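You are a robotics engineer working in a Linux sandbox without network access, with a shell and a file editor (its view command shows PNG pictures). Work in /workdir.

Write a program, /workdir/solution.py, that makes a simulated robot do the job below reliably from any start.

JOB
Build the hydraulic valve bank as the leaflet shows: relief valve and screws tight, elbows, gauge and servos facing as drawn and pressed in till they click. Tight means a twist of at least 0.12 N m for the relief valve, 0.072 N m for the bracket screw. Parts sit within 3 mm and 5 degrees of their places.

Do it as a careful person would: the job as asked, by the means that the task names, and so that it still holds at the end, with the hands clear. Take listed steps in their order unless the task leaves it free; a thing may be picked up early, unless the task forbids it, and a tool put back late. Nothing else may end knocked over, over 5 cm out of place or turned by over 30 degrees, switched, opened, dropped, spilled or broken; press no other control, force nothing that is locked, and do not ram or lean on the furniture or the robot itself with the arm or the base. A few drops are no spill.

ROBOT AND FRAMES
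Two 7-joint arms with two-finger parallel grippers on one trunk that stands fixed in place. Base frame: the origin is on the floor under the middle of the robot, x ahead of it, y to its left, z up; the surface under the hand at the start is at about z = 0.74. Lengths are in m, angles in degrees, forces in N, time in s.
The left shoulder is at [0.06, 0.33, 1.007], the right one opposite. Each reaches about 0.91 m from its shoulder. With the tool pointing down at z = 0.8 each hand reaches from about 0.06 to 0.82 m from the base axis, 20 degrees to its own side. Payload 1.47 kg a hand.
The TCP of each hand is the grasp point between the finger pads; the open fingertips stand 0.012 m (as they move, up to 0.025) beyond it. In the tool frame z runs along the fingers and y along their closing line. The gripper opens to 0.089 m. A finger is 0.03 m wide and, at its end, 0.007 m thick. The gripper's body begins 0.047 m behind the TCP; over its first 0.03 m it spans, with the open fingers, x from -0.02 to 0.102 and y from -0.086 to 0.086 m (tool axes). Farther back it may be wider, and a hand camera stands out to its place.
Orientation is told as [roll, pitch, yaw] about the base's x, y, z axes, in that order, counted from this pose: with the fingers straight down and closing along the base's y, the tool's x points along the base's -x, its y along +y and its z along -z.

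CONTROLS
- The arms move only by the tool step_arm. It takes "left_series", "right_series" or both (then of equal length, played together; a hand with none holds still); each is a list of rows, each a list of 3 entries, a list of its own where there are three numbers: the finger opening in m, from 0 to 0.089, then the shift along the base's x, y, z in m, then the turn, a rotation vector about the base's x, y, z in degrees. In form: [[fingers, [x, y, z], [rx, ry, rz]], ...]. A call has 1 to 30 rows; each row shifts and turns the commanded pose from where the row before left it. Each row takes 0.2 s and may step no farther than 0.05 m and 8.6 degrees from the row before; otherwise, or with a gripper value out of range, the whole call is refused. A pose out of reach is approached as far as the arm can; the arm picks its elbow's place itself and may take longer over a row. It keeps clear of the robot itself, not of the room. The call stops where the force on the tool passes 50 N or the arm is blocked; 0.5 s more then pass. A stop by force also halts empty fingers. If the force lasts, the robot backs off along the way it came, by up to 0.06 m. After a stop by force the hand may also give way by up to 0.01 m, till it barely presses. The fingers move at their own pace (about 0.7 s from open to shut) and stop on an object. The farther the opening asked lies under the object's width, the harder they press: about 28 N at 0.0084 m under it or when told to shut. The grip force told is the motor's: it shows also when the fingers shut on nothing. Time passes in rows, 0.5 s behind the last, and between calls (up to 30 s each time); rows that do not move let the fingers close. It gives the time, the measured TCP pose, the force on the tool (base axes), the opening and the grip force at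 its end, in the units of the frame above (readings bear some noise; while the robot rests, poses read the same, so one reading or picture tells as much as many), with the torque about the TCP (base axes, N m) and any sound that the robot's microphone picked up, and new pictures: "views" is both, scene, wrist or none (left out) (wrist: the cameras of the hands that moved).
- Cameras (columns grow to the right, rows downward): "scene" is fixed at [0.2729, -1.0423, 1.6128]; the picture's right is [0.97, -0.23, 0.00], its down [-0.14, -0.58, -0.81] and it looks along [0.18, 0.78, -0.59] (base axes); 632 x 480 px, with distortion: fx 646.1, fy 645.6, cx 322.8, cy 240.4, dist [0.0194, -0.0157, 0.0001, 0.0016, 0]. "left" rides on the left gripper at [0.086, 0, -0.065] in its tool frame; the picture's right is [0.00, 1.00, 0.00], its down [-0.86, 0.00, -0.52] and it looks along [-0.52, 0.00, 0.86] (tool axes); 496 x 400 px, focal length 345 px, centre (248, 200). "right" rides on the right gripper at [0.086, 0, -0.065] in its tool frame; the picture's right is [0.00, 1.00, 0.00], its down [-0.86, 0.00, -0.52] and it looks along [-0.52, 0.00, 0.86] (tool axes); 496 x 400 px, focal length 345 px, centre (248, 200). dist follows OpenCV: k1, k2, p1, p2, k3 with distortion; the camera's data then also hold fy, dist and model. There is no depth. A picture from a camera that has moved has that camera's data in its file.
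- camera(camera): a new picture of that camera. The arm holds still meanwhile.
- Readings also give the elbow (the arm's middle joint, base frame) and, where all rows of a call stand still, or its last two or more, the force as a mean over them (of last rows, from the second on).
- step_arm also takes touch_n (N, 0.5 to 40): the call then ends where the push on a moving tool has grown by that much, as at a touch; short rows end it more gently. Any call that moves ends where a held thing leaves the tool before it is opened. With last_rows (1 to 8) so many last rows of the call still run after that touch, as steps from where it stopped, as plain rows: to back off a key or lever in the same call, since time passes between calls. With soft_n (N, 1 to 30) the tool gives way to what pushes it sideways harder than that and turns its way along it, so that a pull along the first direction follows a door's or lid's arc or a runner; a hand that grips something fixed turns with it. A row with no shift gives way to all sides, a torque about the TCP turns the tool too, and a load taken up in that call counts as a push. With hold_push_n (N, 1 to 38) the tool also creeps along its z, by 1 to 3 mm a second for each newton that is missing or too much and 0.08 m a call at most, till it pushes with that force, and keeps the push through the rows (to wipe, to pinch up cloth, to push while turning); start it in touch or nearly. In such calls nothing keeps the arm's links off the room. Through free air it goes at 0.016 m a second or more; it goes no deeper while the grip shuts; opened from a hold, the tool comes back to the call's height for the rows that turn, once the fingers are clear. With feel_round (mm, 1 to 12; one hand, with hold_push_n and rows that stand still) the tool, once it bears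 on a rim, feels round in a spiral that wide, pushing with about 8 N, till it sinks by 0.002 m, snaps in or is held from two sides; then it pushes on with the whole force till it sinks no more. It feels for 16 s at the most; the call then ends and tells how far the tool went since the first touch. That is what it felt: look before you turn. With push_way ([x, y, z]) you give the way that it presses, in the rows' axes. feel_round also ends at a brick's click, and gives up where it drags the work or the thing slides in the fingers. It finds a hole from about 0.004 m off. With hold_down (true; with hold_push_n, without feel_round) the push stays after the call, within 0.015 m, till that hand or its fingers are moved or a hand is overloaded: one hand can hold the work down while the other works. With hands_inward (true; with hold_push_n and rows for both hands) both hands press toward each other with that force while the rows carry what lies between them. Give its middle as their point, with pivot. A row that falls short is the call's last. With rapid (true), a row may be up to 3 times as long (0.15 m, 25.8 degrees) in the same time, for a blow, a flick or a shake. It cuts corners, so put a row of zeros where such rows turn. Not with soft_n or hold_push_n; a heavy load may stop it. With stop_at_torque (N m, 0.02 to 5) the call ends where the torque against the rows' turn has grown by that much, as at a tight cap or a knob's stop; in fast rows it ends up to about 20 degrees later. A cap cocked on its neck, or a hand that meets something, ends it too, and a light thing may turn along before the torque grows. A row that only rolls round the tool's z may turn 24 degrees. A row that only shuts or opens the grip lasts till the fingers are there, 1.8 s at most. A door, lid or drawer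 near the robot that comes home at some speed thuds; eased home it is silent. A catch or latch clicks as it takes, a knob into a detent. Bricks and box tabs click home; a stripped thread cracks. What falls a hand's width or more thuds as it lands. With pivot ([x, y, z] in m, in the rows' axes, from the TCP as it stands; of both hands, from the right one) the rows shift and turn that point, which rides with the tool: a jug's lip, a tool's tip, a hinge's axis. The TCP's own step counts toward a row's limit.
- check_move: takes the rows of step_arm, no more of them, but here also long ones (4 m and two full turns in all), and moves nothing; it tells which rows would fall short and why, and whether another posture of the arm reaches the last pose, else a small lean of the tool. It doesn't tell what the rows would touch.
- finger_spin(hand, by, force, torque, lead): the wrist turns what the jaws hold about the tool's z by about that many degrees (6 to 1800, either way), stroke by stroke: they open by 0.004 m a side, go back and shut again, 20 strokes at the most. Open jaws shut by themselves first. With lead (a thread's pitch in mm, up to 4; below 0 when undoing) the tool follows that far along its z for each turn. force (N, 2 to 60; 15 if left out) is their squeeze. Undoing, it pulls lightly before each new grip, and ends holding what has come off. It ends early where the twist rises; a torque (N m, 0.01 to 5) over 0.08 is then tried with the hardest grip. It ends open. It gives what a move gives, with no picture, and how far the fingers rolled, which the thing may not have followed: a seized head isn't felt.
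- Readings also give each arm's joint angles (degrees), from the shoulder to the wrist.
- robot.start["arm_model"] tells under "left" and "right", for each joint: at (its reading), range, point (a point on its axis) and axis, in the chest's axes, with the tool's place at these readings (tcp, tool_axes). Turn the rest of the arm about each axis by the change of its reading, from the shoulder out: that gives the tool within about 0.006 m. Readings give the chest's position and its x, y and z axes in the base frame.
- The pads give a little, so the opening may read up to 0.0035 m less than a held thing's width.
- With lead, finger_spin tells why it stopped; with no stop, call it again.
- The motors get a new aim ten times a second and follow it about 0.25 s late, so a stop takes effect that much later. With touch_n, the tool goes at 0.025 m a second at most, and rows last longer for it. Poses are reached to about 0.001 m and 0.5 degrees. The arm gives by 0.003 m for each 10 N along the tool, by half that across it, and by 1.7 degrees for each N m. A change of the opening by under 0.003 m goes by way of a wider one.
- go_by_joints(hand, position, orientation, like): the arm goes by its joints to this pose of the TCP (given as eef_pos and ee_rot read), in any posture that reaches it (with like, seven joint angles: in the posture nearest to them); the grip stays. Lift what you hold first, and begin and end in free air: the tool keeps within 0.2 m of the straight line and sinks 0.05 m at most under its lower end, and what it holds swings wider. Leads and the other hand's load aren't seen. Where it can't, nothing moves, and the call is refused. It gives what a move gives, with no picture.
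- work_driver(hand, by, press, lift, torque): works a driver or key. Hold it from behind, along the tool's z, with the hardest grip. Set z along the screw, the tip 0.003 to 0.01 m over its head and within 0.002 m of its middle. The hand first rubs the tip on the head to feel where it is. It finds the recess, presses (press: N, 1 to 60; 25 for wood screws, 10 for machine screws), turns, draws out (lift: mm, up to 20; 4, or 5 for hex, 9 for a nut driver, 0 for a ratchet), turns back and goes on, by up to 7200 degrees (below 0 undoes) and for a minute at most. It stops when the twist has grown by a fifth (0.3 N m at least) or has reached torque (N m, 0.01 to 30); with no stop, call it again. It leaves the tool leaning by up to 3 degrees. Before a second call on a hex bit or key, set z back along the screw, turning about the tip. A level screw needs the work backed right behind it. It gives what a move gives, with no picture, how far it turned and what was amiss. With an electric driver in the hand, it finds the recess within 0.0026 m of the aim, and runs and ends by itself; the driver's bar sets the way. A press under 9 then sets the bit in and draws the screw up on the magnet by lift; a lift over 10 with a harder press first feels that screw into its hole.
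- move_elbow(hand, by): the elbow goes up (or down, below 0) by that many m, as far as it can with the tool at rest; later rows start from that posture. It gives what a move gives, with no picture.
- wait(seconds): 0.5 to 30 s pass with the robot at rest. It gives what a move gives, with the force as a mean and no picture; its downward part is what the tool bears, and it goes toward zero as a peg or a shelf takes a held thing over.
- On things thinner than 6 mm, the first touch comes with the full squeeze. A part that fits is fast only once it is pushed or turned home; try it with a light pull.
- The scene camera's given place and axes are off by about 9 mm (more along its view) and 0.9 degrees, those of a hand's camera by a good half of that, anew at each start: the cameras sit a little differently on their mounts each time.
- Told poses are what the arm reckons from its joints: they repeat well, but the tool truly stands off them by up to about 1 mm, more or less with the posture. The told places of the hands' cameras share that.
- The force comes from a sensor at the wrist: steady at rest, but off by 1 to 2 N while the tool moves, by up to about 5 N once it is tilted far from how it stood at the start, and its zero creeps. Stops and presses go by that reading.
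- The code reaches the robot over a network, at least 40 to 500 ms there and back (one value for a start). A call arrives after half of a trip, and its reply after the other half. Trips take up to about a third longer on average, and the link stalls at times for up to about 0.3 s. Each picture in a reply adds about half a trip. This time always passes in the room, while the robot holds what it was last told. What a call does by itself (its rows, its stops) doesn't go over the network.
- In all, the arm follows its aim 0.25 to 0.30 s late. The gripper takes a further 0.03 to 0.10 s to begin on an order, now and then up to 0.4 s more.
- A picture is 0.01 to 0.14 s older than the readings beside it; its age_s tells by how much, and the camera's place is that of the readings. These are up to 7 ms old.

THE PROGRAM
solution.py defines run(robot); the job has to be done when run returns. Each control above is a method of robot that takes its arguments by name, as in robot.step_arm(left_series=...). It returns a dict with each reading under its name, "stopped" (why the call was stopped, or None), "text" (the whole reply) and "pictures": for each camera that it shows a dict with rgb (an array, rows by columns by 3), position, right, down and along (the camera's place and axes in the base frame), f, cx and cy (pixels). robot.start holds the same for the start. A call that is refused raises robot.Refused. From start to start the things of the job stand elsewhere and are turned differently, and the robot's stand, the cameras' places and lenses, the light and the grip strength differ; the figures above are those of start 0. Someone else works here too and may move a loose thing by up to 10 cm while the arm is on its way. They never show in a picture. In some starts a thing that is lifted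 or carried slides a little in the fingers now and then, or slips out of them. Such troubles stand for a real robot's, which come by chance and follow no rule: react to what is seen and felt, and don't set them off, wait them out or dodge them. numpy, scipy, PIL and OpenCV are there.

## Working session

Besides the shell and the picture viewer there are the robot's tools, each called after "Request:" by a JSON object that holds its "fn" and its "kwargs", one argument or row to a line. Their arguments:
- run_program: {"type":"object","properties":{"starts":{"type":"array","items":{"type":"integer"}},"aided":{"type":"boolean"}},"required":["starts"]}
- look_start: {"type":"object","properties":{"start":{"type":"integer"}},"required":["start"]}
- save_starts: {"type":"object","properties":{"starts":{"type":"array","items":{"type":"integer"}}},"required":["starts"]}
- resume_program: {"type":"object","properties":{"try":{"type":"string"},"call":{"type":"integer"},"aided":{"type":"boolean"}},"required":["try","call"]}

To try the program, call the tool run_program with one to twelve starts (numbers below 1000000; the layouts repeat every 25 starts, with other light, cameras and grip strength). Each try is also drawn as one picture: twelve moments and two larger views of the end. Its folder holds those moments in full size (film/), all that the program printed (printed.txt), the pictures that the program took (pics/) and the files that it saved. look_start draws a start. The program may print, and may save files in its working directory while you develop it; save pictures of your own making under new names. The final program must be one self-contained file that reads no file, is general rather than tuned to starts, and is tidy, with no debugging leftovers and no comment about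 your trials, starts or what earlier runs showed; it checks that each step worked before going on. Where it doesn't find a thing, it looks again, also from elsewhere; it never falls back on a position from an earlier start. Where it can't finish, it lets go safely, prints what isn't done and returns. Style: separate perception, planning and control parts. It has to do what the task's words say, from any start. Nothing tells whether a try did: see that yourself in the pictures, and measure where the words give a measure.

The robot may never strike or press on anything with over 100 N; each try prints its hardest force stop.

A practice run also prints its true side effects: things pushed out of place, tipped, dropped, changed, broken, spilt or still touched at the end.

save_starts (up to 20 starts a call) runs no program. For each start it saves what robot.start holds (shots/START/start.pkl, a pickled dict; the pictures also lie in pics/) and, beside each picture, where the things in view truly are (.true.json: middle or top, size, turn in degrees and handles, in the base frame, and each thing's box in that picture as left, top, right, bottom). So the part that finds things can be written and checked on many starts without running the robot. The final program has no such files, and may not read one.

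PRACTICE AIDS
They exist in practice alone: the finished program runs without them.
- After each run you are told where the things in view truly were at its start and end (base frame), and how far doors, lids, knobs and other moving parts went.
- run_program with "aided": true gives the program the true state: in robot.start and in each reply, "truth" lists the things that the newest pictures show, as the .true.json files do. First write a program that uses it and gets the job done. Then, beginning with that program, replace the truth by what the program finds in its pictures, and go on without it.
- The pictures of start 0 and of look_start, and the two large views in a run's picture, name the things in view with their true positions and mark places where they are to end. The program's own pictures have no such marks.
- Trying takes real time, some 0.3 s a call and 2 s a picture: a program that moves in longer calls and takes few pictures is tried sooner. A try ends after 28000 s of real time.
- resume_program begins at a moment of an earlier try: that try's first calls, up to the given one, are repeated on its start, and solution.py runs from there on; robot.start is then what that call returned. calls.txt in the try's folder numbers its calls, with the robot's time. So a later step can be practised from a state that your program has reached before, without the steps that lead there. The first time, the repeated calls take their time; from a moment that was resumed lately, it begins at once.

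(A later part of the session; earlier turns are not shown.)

```bash
cd /workdir && cat src/c_views.py
```

```text
# ======================================================================================
# Perception
# ======================================================================================

# Each material's log(red/green), log(green/blue) and log(brightness) against the bench's: mean, spread, share.
PALETTE = (
    (BENCH, (0.00, -0.01, 0.07), (0.023, 0.040, 0.13), 10.5),
    (BENCH, (0.03, 0.03, -0.19), (0.023, 0.038, 0.25), 1.8),
    (WOOD, (0.14, 0.08, -0.43), (0.037, 0.076, 0.33), 0.5),
    (WOOD, (0.20, 0.15, -0.39), (0.033, 0.062, 0.17), 0.9),
    (WOOD, (0.22, 0.24, -0.92), (0.039, 0.074, 0.34), 0.6),
    (BRASS, (0.09, 0.35, -0.02), (0.062, 0.194, 0.30), 0.2),
    (BRASS, (0.18, 0.68, -0.36), (0.034, 0.148, 0.21), 0.5),
    (BRASS, (0.25, 0.99, -0.53), (0.041, 0.209, 0.25), 0.3),
    (ORANGE, (0.54, 0.70, -0.65), (0.033, 0.128, 0.25), 0.4),
    (ORANGE, (0.45, 0.42, -0.36), (0.044, 0.112, 0.22), 0.6),
    (RED, (0.80, -0.18, -0.68), (0.135, 0.044, 0.17), 0.3),
    (RED, (1.05, -0.11, -0.90), (0.104, 0.046, 0.12), 0.6),
    (RED, (0.82, 0.10, -1.23), (0.158, 0.109, 0.31), 0.2),
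    (BLUE, (-0.16, -0.45, -0.55), (0.133, 0.267, 0.53), 0.1),
    (BLUE, (-0.48, -0.80, -0.40), (0.091, 0.061, 0.15), 0.9),
    (PURPLE, (0.58, -1.11, -1.04), (0.060, 0.060, 0.27), 0.8),
    (PURPLE, (0.41, -0.80, -0.88), (0.176, 0.227, 0.49), 0.2),
    (GREEN, (-0.54, 0.18, -0.31), (0.239, 0.195, 0.29), 0.2),
    (GREEN, (-1.01, 0.35, -0.33), (0.072, 0.043, 0.15), 0.8),
    (DARK, (0.02, -0.07, -1.13), (0.055, 0.164, 0.29), 0.6),
    (DARK, (-0.08, -0.24, -0.90), (0.030, 0.045, 0.20), 1.4),
    (PALE, (-0.10, -0.24, 0.29), (0.020, 0.033, 0.20), 1.9),
    (PALE, (-0.07, -0.17, -0.27), (0.028, 0.041, 0.33), 0.3),
    (GREY, (-0.09, -0.25, -0.45), (0.030, 0.045, 0.13), 0.5))
SUREST = 3.0
FAR = 9.0


def sample(image, pixels):
    """Values of an image between its pixels."""
    flat = pixels.reshape(len(pixels), -1, 2).astype(np.float32)
    values = cv2.remap(image, flat, None, cv2.INTER_LINEAR, borderMode=cv2.BORDER_REPLICATE)
    return values.reshape(pixels.shape[:-1] + image.shape[2:])


def lookup(image, pixels, *more):
    """Values of an image at the nearest pixels; the border stands for all beyond it."""
    u = np.clip(np.rint(pixels[..., 0]), 0, image.shape[1] - 1).astype(int)
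    v = np.clip(np.rint(pixels[..., 1]), 0, image.shape[0] - 1).astype(int)
    return image[(v, u) + more]


def log_colour(rgb, scale=1.0):
    logs = np.log(rgb / scale + 0.06)
    return np.stack([logs[..., 0] - logs[..., 1], logs[..., 1] - logs[..., 2], logs[..., 1]], -1)


class Camera:
    """A hand camera: how it truly sits on its mount, and how the bench looks to it."""

    def __init__(self):
        self.mount = np.zeros(6)
        self.bench = np.float32([160, 136, 100])

    def learn_bench(self, views):
        """Takes the yellowest of the common colours for the bench's."""
        rgb = np.vstack([cv2.resize(view.rgb[:280], None, fx=0.25, fy=0.25, interpolation=cv2.INTER_AREA) for view in views])
        rgb = rgb[(rgb.min(2) > 35) & (rgb.max(2) < 250)]
        tints, bins = np.log(rgb[:, :2] / rgb[:, 1:]), np.arange(-0.3, 0.9, 0.01)
        counts = cv2.GaussianBlur(np.histogram2d(*tints.T, bins=(bins, bins))[0], (0, 0), 1.5)
        peaks = (counts == cv2.dilate(counts, np.ones((5, 5)))) & (counts > 0.03 * counts.max())
        common = bins[np.argwhere(peaks)] + 0.005
        tint = common[np.argmax(common @ [-1.2, 1] + 0.02 * np.log(counts[peaks]))]
        self.bench = np.median(rgb[norm(tints - tint) < 0.03], 0)

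    @staticmethod
    def finger_edges(gap):
        """Points on the sharp edges of both fingers, and the edges' directions, in the tool frame."""
        edges = (((-14.7, 0, -25), (-14.7, 0, -4), 10), ((-11, 0, 0), (11, 0, 0), 10),
                 ((15.7, 3, -0.75), (15.7, 6, -0.75), 5), ((15.7, 7, -2), (15.7, 7, -9), 6))
        points = np.vstack([np.linspace(a, b, n) for a, b, n in edges]) * MM + [0, gap / 2, finger_reach(gap)]
        ways = np.vstack([np.tile(unit(np.subtract(b, a)), (n, 1)) for a, b, n in edges])
        return np.vstack([points, points * [1, -1, 1]]), np.vstack([ways, ways * [-1, 1, -1]])

    def calibrate(self, views):
        """Finds the mount's error from where the fingers show in pictures at several openings."""
        def project(view, points, mount):
            local = (points - CAMERA_PLACE - mount[:3]) @ CAMERA_AXES @ Rotation.from_rotvec(mount[3:]).as_matrix()
            return local[..., :2] / local[..., 2:] * view.focal + view.centre

        def edges(view, mount):
            points, ways = self.finger_edges(view.gap)
            pixels = project(view, points, mount)
            return points, pixels, unit(project(view, points + 1e-4 * ways, mount) - pixels)[:, ::-1] * [1, -1]

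        def measure(view, reach):
            points, pixels, out = edges(view, self.mount)
            grey, steps, out = view.rgb.mean(2), np.arange(-reach, reach + 0.1, 0.25), out[:, None]
            line = pixels[:, None] + steps[:, None] * out
            rise = sample(grey, line + 0.75 * out) - sample(grey, line - 0.75 * out)
            rise *= sample(grey, line - 2.5 * out) < 0.6 * sample(grey, line + 2.5 * out)
            weight = np.clip(rise - 0.6 * rise.max(1, keepdims=True), 1e-9, None)
            found = pixels + out[:, 0] * (weight @ steps / weight.sum(1))[:, None]
            return view, points, found, out[:, 0] * (rise.max(1, keepdims=True) > 6)

        def misses(mount):
            return np.concatenate([((project(view, points, mount) - found) * out).sum(1)
                                   for view, points, found, out in measured] + [mount[3:] * 120])

        shifts = np.array(list(itertools.product(np.arange(-15, 16) * MM, repeat=3)))
        contrast = 0
        for view in views:
            grey = np.log(cv2.GaussianBlur(view.rgb.mean(2), (0, 0), 1.5) + 10)
            points, _, out = edges(view, np.zeros(6))
            pixels = project(view, points - shifts[:, None], np.zeros(6))
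            contrast += np.clip(sample(grey, pixels + 3 * out) - sample(grey, pixels - 3 * out), -0.5, 0.5).sum(1)
        self.mount = np.r_[shifts[contrast.argmax()], 0, 0, 0]
        for reach in (5, 3, 2.5):
            measured = [measure(view, reach) for view in views]
            self.mount = least_squares(misses, self.mount, x_scale=MM, loss="soft_l1", f_scale=0.4).x


class View:
    """One picture of a hand camera. Depths are counted along the camera's axis."""

    def __init__(self, camera, picture, tool, gap):
        self.camera, self.tool, self.gap = camera, tool, gap
        self.rgb = np.asarray(picture["rgb"], np.float32)
        self.told_axes = np.transpose([picture["right"], picture["down"], picture["along"]])
        self.focal, self.centre = picture["f"], np.array([picture["cx"], picture["cy"]]) - 0.5
        self.size = np.array(self.rgb.shape[1::-1])

    def develop(self):
        """Places the view by the camera's calibration and weighs each pixel's colour."""
        self.eye = apply(self.tool, CAMERA_PLACE + self.camera.mount[:3])
        self.axes = self.told_axes @ Rotation.from_rotvec(self.camera.mount[3:]).as_matrix()
        self.free = np.pad(np.full(self.size[::-1] - 4, FAR, np.float32), 2)
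        self.free = self.behind(Shape(finger_solids(self.gap)), self.tool).free
        self.falls = np.float32(self.rays(np.mgrid[:self.size[0], :self.size[1]].T)[..., 2])
        self.odds = self.colour_odds()
        return self

    def colour_odds(self):
        """Log odds of each material at each pixel, reckoned against the bench nearby."""
        def spread(image):
            small = cv2.resize(image, None, fx=0.125, fy=0.125, interpolation=cv2.INTER_AREA)
            return cv2.resize(cv2.GaussianBlur(small, (0, 0), 4), tuple(self.size))

        rgb = cv2.GaussianBlur(self.rgb, (0, 0), 0.6)
        colour = log_colour(rgb, self.camera.bench)
        like_bench = np.exp(-(colour[..., 0] / 0.06) ** 2 - (colour[..., 1] / 0.1) ** 2) * (self.free == FAR)
        level = rgb[..., 1] / self.camera.bench[1]
        usual = ((like_bench * level).sum() + 500) / (like_bench.sum() + 500)
        light = (spread(like_bench * level) + 0.03 * usual) / (spread(like_bench) + 0.03)
        light = np.maximum(light, 0.75 * usual)
        self.colour = colour = log_colour(rgb, self.camera.bench * light[..., None].astype(np.float32))
        weights = np.full((MIRROR + 1,) + level.shape, 1e-6, np.float32)
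        for material, mean, width, share in PALETTE:
            distance = (((colour - np.float32(mean)) / np.float32(width)) ** 2).sum(-1)
            weights[material] += share / np.prod(width) * (1 + distance / 8) ** -5.5
        total, greys = weights.sum(0), weights[DARK:MIRROR].sum(0)
        weights[[DARK, PALE]] += weights[GREY]
        self.shown = weights[:GREY].argmax(0).astype(np.uint8)
        weights[GREY] = greys
        odds = np.log(weights / (np.maximum(total - weights, 0) + 0.02))
        odds[GREY] += 2
        odds[STEEL], odds[MIRROR] = np.maximum(odds[PALE], 0), 0
        odds = np.clip(odds, -SUREST, SUREST)
        return np.ascontiguousarray(np.moveaxis(odds, 0, -1), np.float16)

    def copy(self):
        view = copy.copy(self)
        view.odds, view.shown = self.odds.copy(), self.shown.copy()
        return view

    def chance(self, colour):
        return 1 / (1 + np.exp(-1.5 * np.float32(self.odds[..., colour])))

    def project(self, points):
        local = (points - self.eye) @ self.axes
        depth = np.maximum(local[..., 2], 1e-3)
        return local[..., :2] / depth[..., None] * self.focal + self.centre, depth

    def rays(self, pixels):
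        return (pixels - self.centre) / self.focal @ self.axes[:, :2].T + self.axes[:, 2]

    def on_plane(self, pixels, height):
        rays = self.rays(pixels)
        return self.eye + rays * ((height - self.eye[2]) / np.minimum(rays[..., 2], -1e-3))[..., None]

    def sees(self, points):
        pixels, depth = self.project(points)
        return depth < lookup(self.free, pixels)

    def cast(self, shape, where, pixels):
        rays = self.rays(pixels.reshape(-1, 2)) @ where[:3, :3]
        depth, colour = shape.cast(apply(inverse(where), self.eye), rays)
        return depth.reshape(pixels.shape[:-1]), colour.reshape(pixels.shape[:-1])

    def frame(self, shape, where):
        """The corners of the pixel box round a body."""
        pixels = self.project(apply(where, shape.corners))[0]
        return np.clip([pixels.min(0) - 2, pixels.max(0) + 3], 0, self.size).astype(int)

    def behind(self, shape, where):
        """This view with all that a body hides left out."""
        view = copy.copy(self)
        (left, top), (right, bottom) = self.frame(shape, where)
        if right > left and bottom > top:
            depth = self.cast(shape, where, np.mgrid[left:right:2, top:bottom:2].T + 0.5)[0]
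            depth = cv2.erode(np.minimum(depth, FAR).repeat(2, 0).repeat(2, 1), np.ones((3, 3)))[:bottom - top, :right - left]
            view.free = self.free.copy()
            view.free[top:bottom, left:right] = np.minimum(self.free[top:bottom, left:right], depth)
        return view

    def drawing(self, shape, where, border):
        """A body's colours in the pixels round it, and those pixels."""
        low, high = self.frame(shape, where)
        (left, top), (right, bottom) = np.maximum(low - border, 0), np.minimum(high + border, self.size)
        stride = 1 + (right - left) * (bottom - top) // 15000
        depth, colour = (layer.repeat(stride, 0).repeat(stride, 1)[:bottom - top, :right - left] for layer in
                         self.cast(shape, where, np.mgrid[left:right:stride, top:bottom:stride].T + (stride - 1) / 2))
        return colour, np.s_[top:bottom, left:right]

    def surroundings(self, shape, where):
        """The materials that show just outside a body's outline."""
        width = int(np.clip(2.5 * MM * self.focal / self.project(apply(where, shape.middle))[1], 3, 8))
        colour, window = self.drawing(shape, where, width)
        apart = cv2.distanceTransform(np.uint8(colour == NOTHING), cv2.DIST_L2, 3)
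        return self.shown[window][(apart > width / 3) & (apart <= width) & (self.free[window] == FAR)]

    def paint_out(self, shape, where):
        """Makes the pixels that a body explains count for nothing else."""
        colour, window = self.drawing(shape, where, 5)
        shown = self.shown[window]
        for own in np.unique(colour[colour != NOTHING]):
            explained = (cv2.dilate(np.uint8(colour == own), np.ones((9, 9))) > 0) & ((shown == own) | (shown >= DARK))
            self.odds[window][explained], shown[explained] = np.r_[np.full(MIRROR, -SUREST / 2), 0], MIRROR

    def match(self, shape, where, shifts=np.zeros((1, 3)), grain=20):
        """For each shift of a body, the summed odds of its colours and the area in sight, in square mm."""
        middle = apply(where, shape.middle)
        centre, distance = self.project(middle)
        pixels = self.project(apply(where, shape.corners))[0]
        (left, top), (right, bottom) = pixels.min(0), pixels.max(0)
        step = np.sqrt((right - left) * (bottom - top)) / grain
        pixels = np.mgrid[left + step / 2:right:step, top + step / 2:bottom:step].reshape(2, -1).T
        depth, colour = self.cast(shape, where, pixels)
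        telling = (colour != NOTHING) & (colour != MIRROR)
        moved, farther = self.project(middle + shifts)
        pixels = pixels[telling] + (moved - centre)[:, None]
        seen = depth[telling] + (farther - distance)[:, None] < lookup(self.free, pixels)
        area = (step * distance / self.focal / MM) ** 2
        return (lookup(self.odds, pixels, colour[telling]) * seen).sum(1, np.float32) * area, seen.sum(1) * area

    def edge_offsets(self, shape, where, reach):
        """Points on a body's outlines, their normals in the picture, and how far off the picture has them.

        With a reach (pixels) the materials' odds tell; without, the nearest step in colour does.
        """
        distance = self.project(apply(where, shape.middle))[1]
        spacing = max(2.5 * distance / self.focal, shape.radius / 14)
        points, ways = shape.outline(apply(inverse(where), self.eye), spacing)
        points, ways = apply(where, points), ways @ where[:3, :3].T
        pixels, depth = self.project(points)
        normals = unit(self.project(points + 1e-4 * ways)[0] - pixels)[:, ::-1] * [1, -1]
        beside = pixels[:, None] + np.array([[-0.5], [0.5]]) * normals[:, None]
        nearest, colours = self.cast(shape, where, beside)
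        keep = (colours[:, 0] != colours[:, 1]) & (nearest.min(1) > depth - 4.5 * MM)
        keep &= lookup(self.free, pixels[:, None] + np.array([[-2], [2]]) * normals[:, None]).min(1) > depth - 2 * MM
        points, pixels, normals, depth = points[keep], pixels[keep], normals[keep], depth[keep]
        if not len(points):
            return points, normals, depth, depth

        def line(steps):
            return pixels[:, None] + steps[:, None] * normals[:, None]

        if reach:
            stride = max(1, reach / 4)
            steps = np.arange(-4, 5)
            colours = self.cast(shape, where, line(np.arange(-8.5, 9) * stride))[1]
            colours[colours == NOTHING] = MIRROR
            spots = line(np.arange(-4.5, 5) * stride)
            seen = lookup(self.free, spots) > depth[:, None] - 2 * MM
            score = np.transpose([(lookup(self.odds, spots, colours[:, 4 - k:14 - k]) * seen).sum(1, np.float32) for k in steps])
            chance = np.exp((score - score.max(1, keepdims=True)) / 2)
            chance /= chance.sum(1, keepdims=True)
            offset = chance @ steps
            doubt = chance @ steps ** 2 - offset ** 2
            return points, normals, offset * stride, np.clip(1 / (doubt + 0.5) - 0.14, 0, None) / stride ** 2
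        steps = np.arange(-2.5, 2.6, 0.5)
        profile = sample(self.rgb, line(np.arange(-3, 3.1, 0.5)))
        slopes = profile[:, 2:] - profile[:, :-2]
        slope = (slopes * unit(slopes[:, 3:-3].sum(1))[:, None]).sum(2)
        peak = (slope * np.exp(-(steps / 3) ** 2)).max(1)
        chance = np.clip(slope * np.exp(-(steps / 4) ** 2) - 0.55 * peak[:, None], 1e-9, None)
        return points, normals, chance @ steps / chance.sum(1), 3 * peak ** 2 / (peak ** 2 + 200)


def refine(shape, where, views, play, axes=np.eye(3), reaches=(6, 4, 4, 0, 0, 0)):
    """Draws a body's outlines onto the pictures.

    `play` tells how far it may be off along the columns of `axes` (mm) and about them (degrees).
    """
    stiffness = 1 / np.r_[np.multiply(play[:3], MM), np.radians(play[3:])] ** 2
    total = np.zeros(6)
    for reach in reaches:
        pivot = apply(where, shape.middle)
        rows, offsets, weights = [], [], []
        for view in views:
            points, normals, offset, weight = view.edge_offsets(shape, where, reach)
            pixels, depth = view.project(points)
            slant = -((pixels - view.centre) * normals).sum(1)
            pull = np.c_[normals * view.focal, slant] @ view.axes.T / depth[:, None]
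            rows.append(np.c_[pull @ axes, np.cross(points - pivot, pull) @ axes])
            offsets.append(offset)
            weights.append(weight * 0.25)
        rows, offsets, weights = np.vstack(rows), np.concatenate(offsets), np.concatenate(weights)
        step, trust = np.zeros(6), 1
        for _ in range(4):
            weighted = rows.T * weights * trust
            step = np.linalg.solve(weighted @ rows + np.diag(stiffness), weighted @ offsets - stiffness * total)
            trust = 1 / (1 + ((rows @ step - offsets) / (reach / 3 or 0.6)) ** 2)
        total += step
        rotation = Rotation.from_rotvec(axes @ step[3:]).as_matrix()
        where = pose(rotation, pivot + axes @ step[:3] - rotation @ pivot) @ where
    return where


def search(shape, poses, views, shifts, keep):
    """The poses, each at its best shift, that explain the pictures best."""
    scores = np.array([sum(view.match(shape, where, shifts)[0] for view in views) for where in poses])
    return [shifted(poses[i], shifts[scores[i].argmax()]) for i in np.argsort(-scores.max(1))[:keep]]
```

```bash
cd /workdir && cat src/d_search.py
```

```text
PLAN_CELL = 2 * MM
PLAN = np.moveaxis(np.mgrid[-0.1:1.1:PLAN_CELL, -0.9:0.8:PLAN_CELL], 0, -1)
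FLAT = (3, 3, 0.4, 0.5, 0.5, 10)
LEANING = (4, 4, 4, 20, 20, 20)
LEAST_MERIT = 0.42
RACK_HEIGHT = 23 * MM
TALLEST = 0.23


@dataclass(eq=False)
class Thing:
    kind: Kind
    pose: np.ndarray
    merit: float = 0.0    # how well the pictures bear the pose out, 1 at best,
    support: float = 0.0  # and that weighed by how much of them it explains
    sure: bool = False    # it has been seen from close by
    failures: int = 0

    @property
    def middle(self):
        return apply(self.pose, self.kind.shape.middle)


def plan_cells(points, cell=PLAN_CELL):
    """Where points are on the plan of the bench, as pixels of a map."""
    return ((points[..., :2] - PLAN[0, 0] + (PLAN_CELL - cell) / 2) / cell)[..., ::-1]


def on_plan(view, image, height):
    """An image (0 to 1) laid onto the plan at a height over the bench, and where the view reaches."""
    steps = np.array([Y * PLAN_CELL, X * PLAN_CELL, np.r_[PLAN[0, 0], TABLE + height] - view.eye])
    lens = np.array([[view.focal, 0, view.centre[0]], [0, view.focal, view.centre[1]], [0, 0, 1]])
    depth = (TABLE + height - view.eye[2]) / np.minimum(view.falls, -1e-3)
    reached = (depth > 0) & (depth < view.free)
    layers = np.dstack([image * reached, reached]).astype(np.float32)
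    return cv2.warpPerspective(layers, lens @ (steps @ view.axes).T, PLAN.shape[1::-1], flags=cv2.WARP_INVERSE_MAP | cv2.INTER_LINEAR)


def votes(views, image_of, height):
    """For each cell of the plan, the mean of what the views show there at a height, and how many reach it."""
    total = sum(on_plan(view, image_of(view), height) for view in views)
    return total[..., 0] / np.maximum(total[..., 1], 1), total[..., 1]


def blurred(plan, radius):
    return cv2.GaussianBlur(plan, (0, 0), radius / PLAN_CELL)


def bench_outline(views):
    """The corners of the bench top, as cells of the plan."""
    yellow = votes(views, lambda view: (view.shown == BENCH) & (view.colour[..., 1] - view.colour[..., 0] > -0.05), 0)[0]
    top = cv2.morphologyEx(np.uint8(blurred(yellow, 4 * MM) > 0.55), cv2.MORPH_OPEN, np.ones((9, 9)))
    _, patches, sizes, _ = cv2.connectedComponentsWithStats(top)
    return cv2.convexHull(cv2.findNonZero(np.uint8(patches == 1 + sizes[1:, cv2.CC_STAT_AREA].argmax())))[:, 0]


def filled(outline):
    return cv2.fillConvexPoly(np.zeros(PLAN.shape[:2], np.uint8), cv2.convexHull(np.int32(outline)), 1)


def furniture_heights(views, outline, unknown):
    """How high racks, the leaflet and other things stand over each cell. Small ones count as `unknown` high."""
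    def footprint(colours, height):
        taken = votes(views, lambda view: np.isin(view.shown, colours), height)[0]
        clear = votes(views, lambda view: view.shown == BENCH, height)[0]
        return cv2.morphologyEx(np.uint8(taken > 2.5 * clear + 0.05) & on_bench, cv2.MORPH_OPEN, np.ones((3, 3)))

    origin = plan_cells(np.zeros(3))
    on_bench = cv2.erode(filled(np.vstack([outline, origin + 4 * (outline - origin)])), np.ones((7, 7)))
    heights = np.float32(RACK_HEIGHT * (footprint([WOOD], 12 * MM) | footprint([WOOD], 20 * MM)))
    foreign = cv2.morphologyEx(footprint(range(BRASS, GREY), 6 * MM), cv2.MORPH_OPEN, np.ones((5, 5)))
    for contour in cv2.findContours(foreign, cv2.RETR_EXTERNAL, cv2.CHAIN_APPROX_SIMPLE)[0]:
        corners = PLAN[tuple(cv2.approxPolyDP(cv2.convexHull(contour), 2, True)[:, 0, ::-1].T)]
        sides = np.roll(corners, -1, 0) - corners
        inward = unit(sides[:, ::-1] * [1, -1])
        front = np.argmax(norm(sides) * (inward * unit(corners)).sum(1))
        if norm(sides[front]) > 0.15:
            behind = filled(plan_cells(np.vstack([corners, corners + 0.3 * inward[front]])))
            heights = np.maximum(heights, behind * np.clip((PLAN - corners[front]) @ inward[front] * 2.2 + 0.015, 0, 0.33))
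        else:
            heights = np.maximum(heights, filled(contour[:, 0]) * unknown)
    return np.float32(heights)


def resting(kind, ups, step, floor=0):
    """Poses of a thing that lies with these directions up, its mark over the origin."""
    turns = np.vstack([turn(Z, np.arange(0, 1 if kind.round and not any(up[:2]) else 360, step))
                       @ Rotation.align_vectors([Z], [unit(np.array(up, float))])[0].as_matrix() for up in ups])
    places = -turns @ np.multiply(kind.mark[:3], MM)
    places[:, 2] = TABLE + floor * MM - (turns[:, 2] @ kind.shape.corners.T).min(1)
    return pose(turns, places)


def all_round(kind):
    """Directions all round a thing, some 30 degrees apart."""
    return [turn(Z, yaw) @ turn(Y, pitch) @ Z for pitch in range(0, 181, 30)
            for yaw in np.linspace(0, 360, 1 if kind.round else 1 + int(11 * np.sin(np.radians(pitch))), endpoint=False)]


def best_views(views, point, most=4):
    """The nearest views of a point; all by one camera, where that has two."""
    seeing = sorted((view for view in views if view.sees(point + 12 * MM * np.array([X, -X, Y, -Y])).sum() > 2),
                    key=lambda view: norm(view.eye - point))
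    for view in seeing:
        same = [other for other in seeing if other.camera is view.camera]
        if len(same) > 1:
            return same[:most]
    return seeing[:most]


def weigh(kind, where, views, apart=True):
    """A thing at this pose, with its merit in the views. One that lies `apart` has bench round it."""
    shape = kind.shape
    score, area = np.sum([view.match(shape, where, grain=32) for view in views], 0)[:, 0]
    offsets, sharpness = np.hstack([view.edge_offsets(shape, where, 0)[2:] for view in views])
    if not (area and len(offsets)):
        return Thing(kind, where)
    merit = 0.5 + 0.5 * score / (SUREST * (area + 0.03 * len(views) * (shape.radius / MM) ** 2))
    merit *= min(1, 0.25 + 0.5 * np.mean(sharpness * np.exp(-(offsets / 1.5) ** 2)))
    if apart:
        around = np.concatenate([view.surroundings(shape, where) for view in views] + [[BENCH]])
        own = np.isin(around, (DARK, PALE) if kind.colour == GREY else kind.colour)
        merit *= np.clip(0.5 + np.isin(around, (BENCH, WOOD, MIRROR)).mean(), 0, 1) * max(0, 1 - 2.5 * own.mean())
    return Thing(kind, where, merit, merit * max(score, 0) ** 0.5)


def fit_at(kind, spot, views, floors):
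    """The pose that explains the views best, of a thing whose mark is near a spot."""
    def best(poses, rises, keep, play):
        across = np.linspace(-1, 1, 7) * np.clip(0.9 * kind.mark[3], 6, 18)
        shifts = np.array(list(itertools.product(across, across, rises))) * MM
        found = search(kind.shape, shifted(poses, spot * [1, 1, 0]), views, shifts, keep)
        return max((weigh(kind, refine(kind.shape, where, views, play), views) for where in found), key=support_of)

    step = np.clip(0.35 / kind.shape.radius, 5, 20)
    thing = max((best(np.vstack([resting(kind, [up], step, floor) for floor in floors]), (0,), 1 + 2 // len(kind.rests), FLAT)
                 for up in kind.rests), key=support_of)
    if len(views) < 2 or len(kind.rests) < 2 or kind is SCREW or thing.merit < 0.15:
        return thing
    leaning = weigh(kind, refine(kind.shape, thing.pose, views, LEANING), views)
    if leaning.merit < 0.68:
        leaning = max(leaning, best(resting(kind, all_round(kind), 30), (0, 5, 10), 8, LEANING), key=support_of)
    if leaning.support < 1.06 * thing.support:
        return thing
    return weigh(kind, refine(kind.shape, settled(leaning), views, (3, 3, 0.3, 0.5, 0.5, 5), reaches=(4, 0, 0)), views)


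def settled(thing):
    """The pose of a thing without the small leans and gaps that come from the fit alone."""
    ups = unit(np.array(thing.kind.rests, float)) @ (thing.pose[:3, :3] @ turn(Z, heading(thing.pose[2, :3]) * thing.kind.round)).T
    up = ups[ups[:, 2].argmax()]
    rotation = Rotation.align_vectors([Z], [up])[0].as_matrix() if angle_between(up, Z) < 14 else np.eye(3)
    where = pose(rotation, thing.middle - rotation @ thing.middle) @ thing.pose
    gap = apply(where, thing.kind.shape.corners)[:, 2].min() - TABLE
    return shifted(where, -gap * Z * (gap < 2.5 * MM))


def support_of(thing):
    return thing.support


def find(kind, count, views, area, floors=()):
    """Up to so many things of a kind, the surest first. `area` weighs the plan's cells; what is found is painted out."""
    radius, found, fits = kind.mark[3] * MM, [], []
    height = apply(resting(kind, kind.rests[:1], 360, kind.floors[0])[0], np.multiply(kind.mark[:3], MM))[2] - TABLE
    share = votes(views, lambda view: view.chance(kind.colour), height)[0]
    strength = (blurred(share, 0.6 * radius) - 1.5 * blurred(share, radius + 12 * MM) * (kind is not PLATE)) * area
    peaks = (strength == cv2.dilate(strength, np.ones((7, 7)))) & (strength > 0.03)
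    for spot in PLAN[peaks][np.argsort(-strength[peaks])][:count + 4]:
        spot = np.r_[spot, TABLE + height]
        near = [view for view in views if view.sees(spot)] if kind is STAND else best_views(views, spot)
        if near and all(norm(spot - other.middle) > 8 * MM for other in fits):
            fits.append(fit_at(kind, spot, near, kind.floors + floors))
            fits[-1].merit *= lookup(area, plan_cells(spot))
    for thing in sorted(fits, key=lambda fit: -fit.merit):
        if thing.merit > LEAST_MERIT and len(found) < count and all(norm(thing.middle - other.middle) > 9 * MM for other in found):
            found.append(faced(thing, best_views(views, thing.middle)) or thing)
            for view in views:
                view.paint_out(kind.shape, thing.pose)
    return found


def follow(thing, views, play, reach=(6, 6), axes=np.eye(3)):
    """A thing found again near where it was, within `reach` mm along the first two of `axes`."""
    shifts = np.array(list(itertools.product(*np.outer(reach, np.linspace(-MM, MM, 9)), [0]))) @ axes.T
    starts = [thing.pose] + search(thing.kind.shape, [thing.pose], views, shifts, 1)
    fits = [weigh(thing.kind, refine(thing.kind.shape, where, views, play, axes), views, apart=False) for where in starts]
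    found = fits[1] if fits[1].merit > fits[0].merit + 0.02 else fits[0]
    if thing.kind.round:
        found.pose[:3, :3] = pointed(thing.pose[:3, :3], found.pose[:3, 2])
    return found


def faced(thing, views):
    """A thing turned about its axis as its small marks show: the gauge's needle, or the servo's shaft and dot."""
    if thing.kind is SERVO:
        return replace(thing, pose=max(thing.pose @ pose(turn(Z, [0, 180])), key=lambda where: sum(
            view.match(SERVO_MARKS, where, grain=50)[0][0] for view in views)))
    return read_dial(thing, views) if thing.kind is GAUGE else thing


def read_dial(gauge, views):
    """The gauge with its pose turned about its axis as the needle shows, or None where no view has the dial."""
    def darkness(points):
        return -sample(grey, view.project(apply(gauge.pose, (points + 19.1 * Z) * MM))[0])

    angles = np.arange(0, 360, 1.0)
    ring = turn(Z, angles) @ X
    seeing = [view for view in views if angle_between(view.eye - gauge.middle, gauge.pose[:3, 2]) < 62
              and view.sees(apply(gauge.pose, (10 * ring + 19.1 * Z) * MM)).all()]
    if not seeing:
        return None
    view = min(seeing, key=lambda other: norm(other.eye - gauge.middle))
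    grey, patch = view.rgb.mean(2), np.mgrid[-4:4:0.05, -4:4:0.05, 0:1].reshape(3, 160, 160).T
    hub = patch.reshape(-1, 3)[cv2.GaussianBlur(darkness(patch), (0, 0), 12).argmax()]
    dark = darkness(hub + ring[:, None] * np.linspace(4, 10, 13)[:, None])
    dark = np.sort(dark - np.median(dark), 1)[:, :11].mean(1)
    weight = np.clip(dark - 0.4 * dark.max(), 0, None) * (abs(wrap(angles - angles[dark.argmax()])) < 15)
    return Thing(GAUGE, gauge.pose @ pose(turn(Z, heading(weight @ ring) - NEEDLE)), gauge.merit, gauge.support)


def find_held(part, view):
    """The pose of a part between the fingers, in the tool's frame: as it was, unless it has plainly slid down or tipped."""
    closing = view.tool[:3, 1]
    side = unit(np.cross(closing, Z))
    axes = np.transpose([side, np.cross(closing, side), closing])
    before = weigh(part.kind, view.tool @ part.pose, [view], apart=False)
    found = follow(before, [view], (0.2, 0.7, 0.25, 0.7, 0.7, 1), (1, 8), axes)
    moved = norm(apply(found.pose, part.kind.shape.corners) - apply(before.pose, part.kind.shape.corners)).max()
    return inverse(view.tool) @ found.pose if moved > 2.5 * MM and found.merit > max(LEAST_MERIT, before.merit + 0.1) else part.pose


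def find_seated(kind, seat_pose, views):
    """A part standing in its seat, at whatever height and turn."""
    def best(heights):
        start, = search(kind.shape, seat_pose @ pose(turn(Z, turns)), views, np.outer(heights, Z * MM), 1)
        return weigh(kind, refine(kind.shape, start, views, (0.5, 0.5, 3, 0.3, 0.3, 6)), views, apart=False)

    turns = np.zeros(1) if kind.round else np.arange(0, 360, 180 if kind in (SERVO, PLATE) else 10)
    home, raised = best([0]), best(np.arange(1.5, 9, 1.5))
    return raised if raised.merit > home.merit + 0.04 else home


class Workbench:
    """What is known of the bench: its furniture, the loose parts, and the block with what is fitted to it."""

    def __init__(self):
        self.outline = self.stand = self.block = None
        self.furniture = np.full(PLAN.shape[:2], TALLEST, np.float32)
        self.loose = []
        self.fitted = []

    def missing(self, kind):
        wanted = sum(seat.kind is kind and seat not in self.fitted for seat in SEATS)
        return wanted - sum(thing.kind is kind for thing in self.loose)

    def seat_pose(self, seat):
        return pose(pointed(self.block.pose[:3, :3]), apply(self.block.pose, np.multiply(seat.place, MM)))

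    def fit(self, seat):
        """Notes that a seat is finished. Its part belongs to the block from now on."""
        self.fitted.append(seat)
        part = [solid.moved(pose(position=np.multiply(seat.place, MM))) for solid in seat.kind.shape.solids]
        self.block.kind = replace(BLOCK, shape=Shape(self.block.kind.shape.solids + part))

    def area(self):
        """How likely each cell is to hold a part."""
        area = np.float32(cv2.dilate(filled(self.outline), np.ones((7, 7))))
        if self.block:
            area *= np.clip(1.9 - 2 * norm(PLAN - self.block.middle[:2]), 0.5, 1)
        return area

    def cleared(self, views, spared=None):
        """Copies of the views in which the known things hide what is behind them and count for nothing."""
        views = [view.behind(self.stand.kind.shape, self.stand.pose) if self.stand else view for view in views]
        views = [view.copy() for view in views]
        for thing, view in itertools.product([self.block] + self.loose, views):
            if thing and thing is not spared:
                view.paint_out(thing.kind.shape, thing.pose)
        return views

    def before_block(self, views):
        """The views without what is behind the block or sunk into it."""
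        return [view.behind(self.block.kind.shape, shifted(self.block.pose, -MM * Z)) for view in views]

    def survey(self, views):
        """Takes in the whole bench anew."""
        kind = self.block.kind if self.block else BLOCK
        self.outline, self.loose, self.block, self.stand = bench_outline(views), [], None, None
        self.block, = find(kind, 1, self.cleared(views), self.area()) or [None]
        self.stand, = find(STAND, 1, self.cleared(views), self.area()) or [None]
        views = self.cleared(views)
        for kind in PARTS:
            self.loose += find(kind, self.missing(kind), views, self.area()) if self.missing(kind) else []
        for thing in filter(None, self.loose + [self.block]):
            thing.sure = thing is self.block or (thing.kind in (SPOOL, COUPLING, RELIEF) and thing.pose[2, 2] > 0.995)
        self.furniture = furniture_heights(views, self.outline, 0.06 if self.stand else TALLEST)
        for plate in (thing for thing in self.loose if thing.kind is PLATE):
            hollow = filled(plan_cells(apply(plate.pose, box((-41, 41), (-42, 42), (0, 1), WOOD).corners))) > 0
            self.furniture[hollow & (abs(self.furniture - RACK_HEIGHT) < MM)] = 5 * MM

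    def search(self, kind, views):
        """Looks for the missing parts of a kind, also on top of the racks and of the block."""
        floors = (BLOCK_TOP,) + (BLOCK_TOP + PLATE_TOP,) * any(seat.kind is PLATE for seat in self.fitted)
        found = find(kind, self.missing(kind), self.cleared(views), self.area(), floors)
        self.loose += found
        return found

    def follow_block(self, views):
        """Finds the block again near where it was, and tells whether it is there."""
        level = pose(turn(Z, heading(self.block.pose[:3, 0])), np.r_[self.block.pose[:2, 3], TABLE + BLOCK_TOP * MM])
        found = follow(Thing(self.block.kind, level), views, (3, 3, 1.5, 0.7, 0.7, 3), (8, 8))
        self.block.sure = found.merit > 0.55
        if self.block.sure:
            self.block.pose = found.pose
        return self.block.sure

    def find_block(self, views):
        """Looks for the block after it has moved, and tells whether it is found."""
        for found in find(self.block.kind, 1, self.cleared(views, self.block), self.area()):
            self.block.pose, self.block.sure = found.pose, True
        return self.block.sure

    def heights(self, spared=None):
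        """The height of all that stands on the bench, on a plan with cells of 1 mm."""
        heights = cv2.resize(self.furniture, None, fx=2, fy=2, interpolation=cv2.INTER_NEAREST) + TABLE
        things = [thing for thing in [self.block, self.stand] + self.loose if thing and thing is not spared]
        solids = [apply(thing.pose, solid.corners) for thing in things for solid in thing.kind.shape.solids]
        tops = np.zeros_like(heights)
        for corners in sorted(solids, key=lambda points: points[:, 2].max()):
            cv2.fillConvexPoly(tops, cv2.convexHull(np.int32(plan_cells(corners, MM) * 16)), corners[:, 2].max(), shift=4)
        return np.maximum(heights, tops)
```

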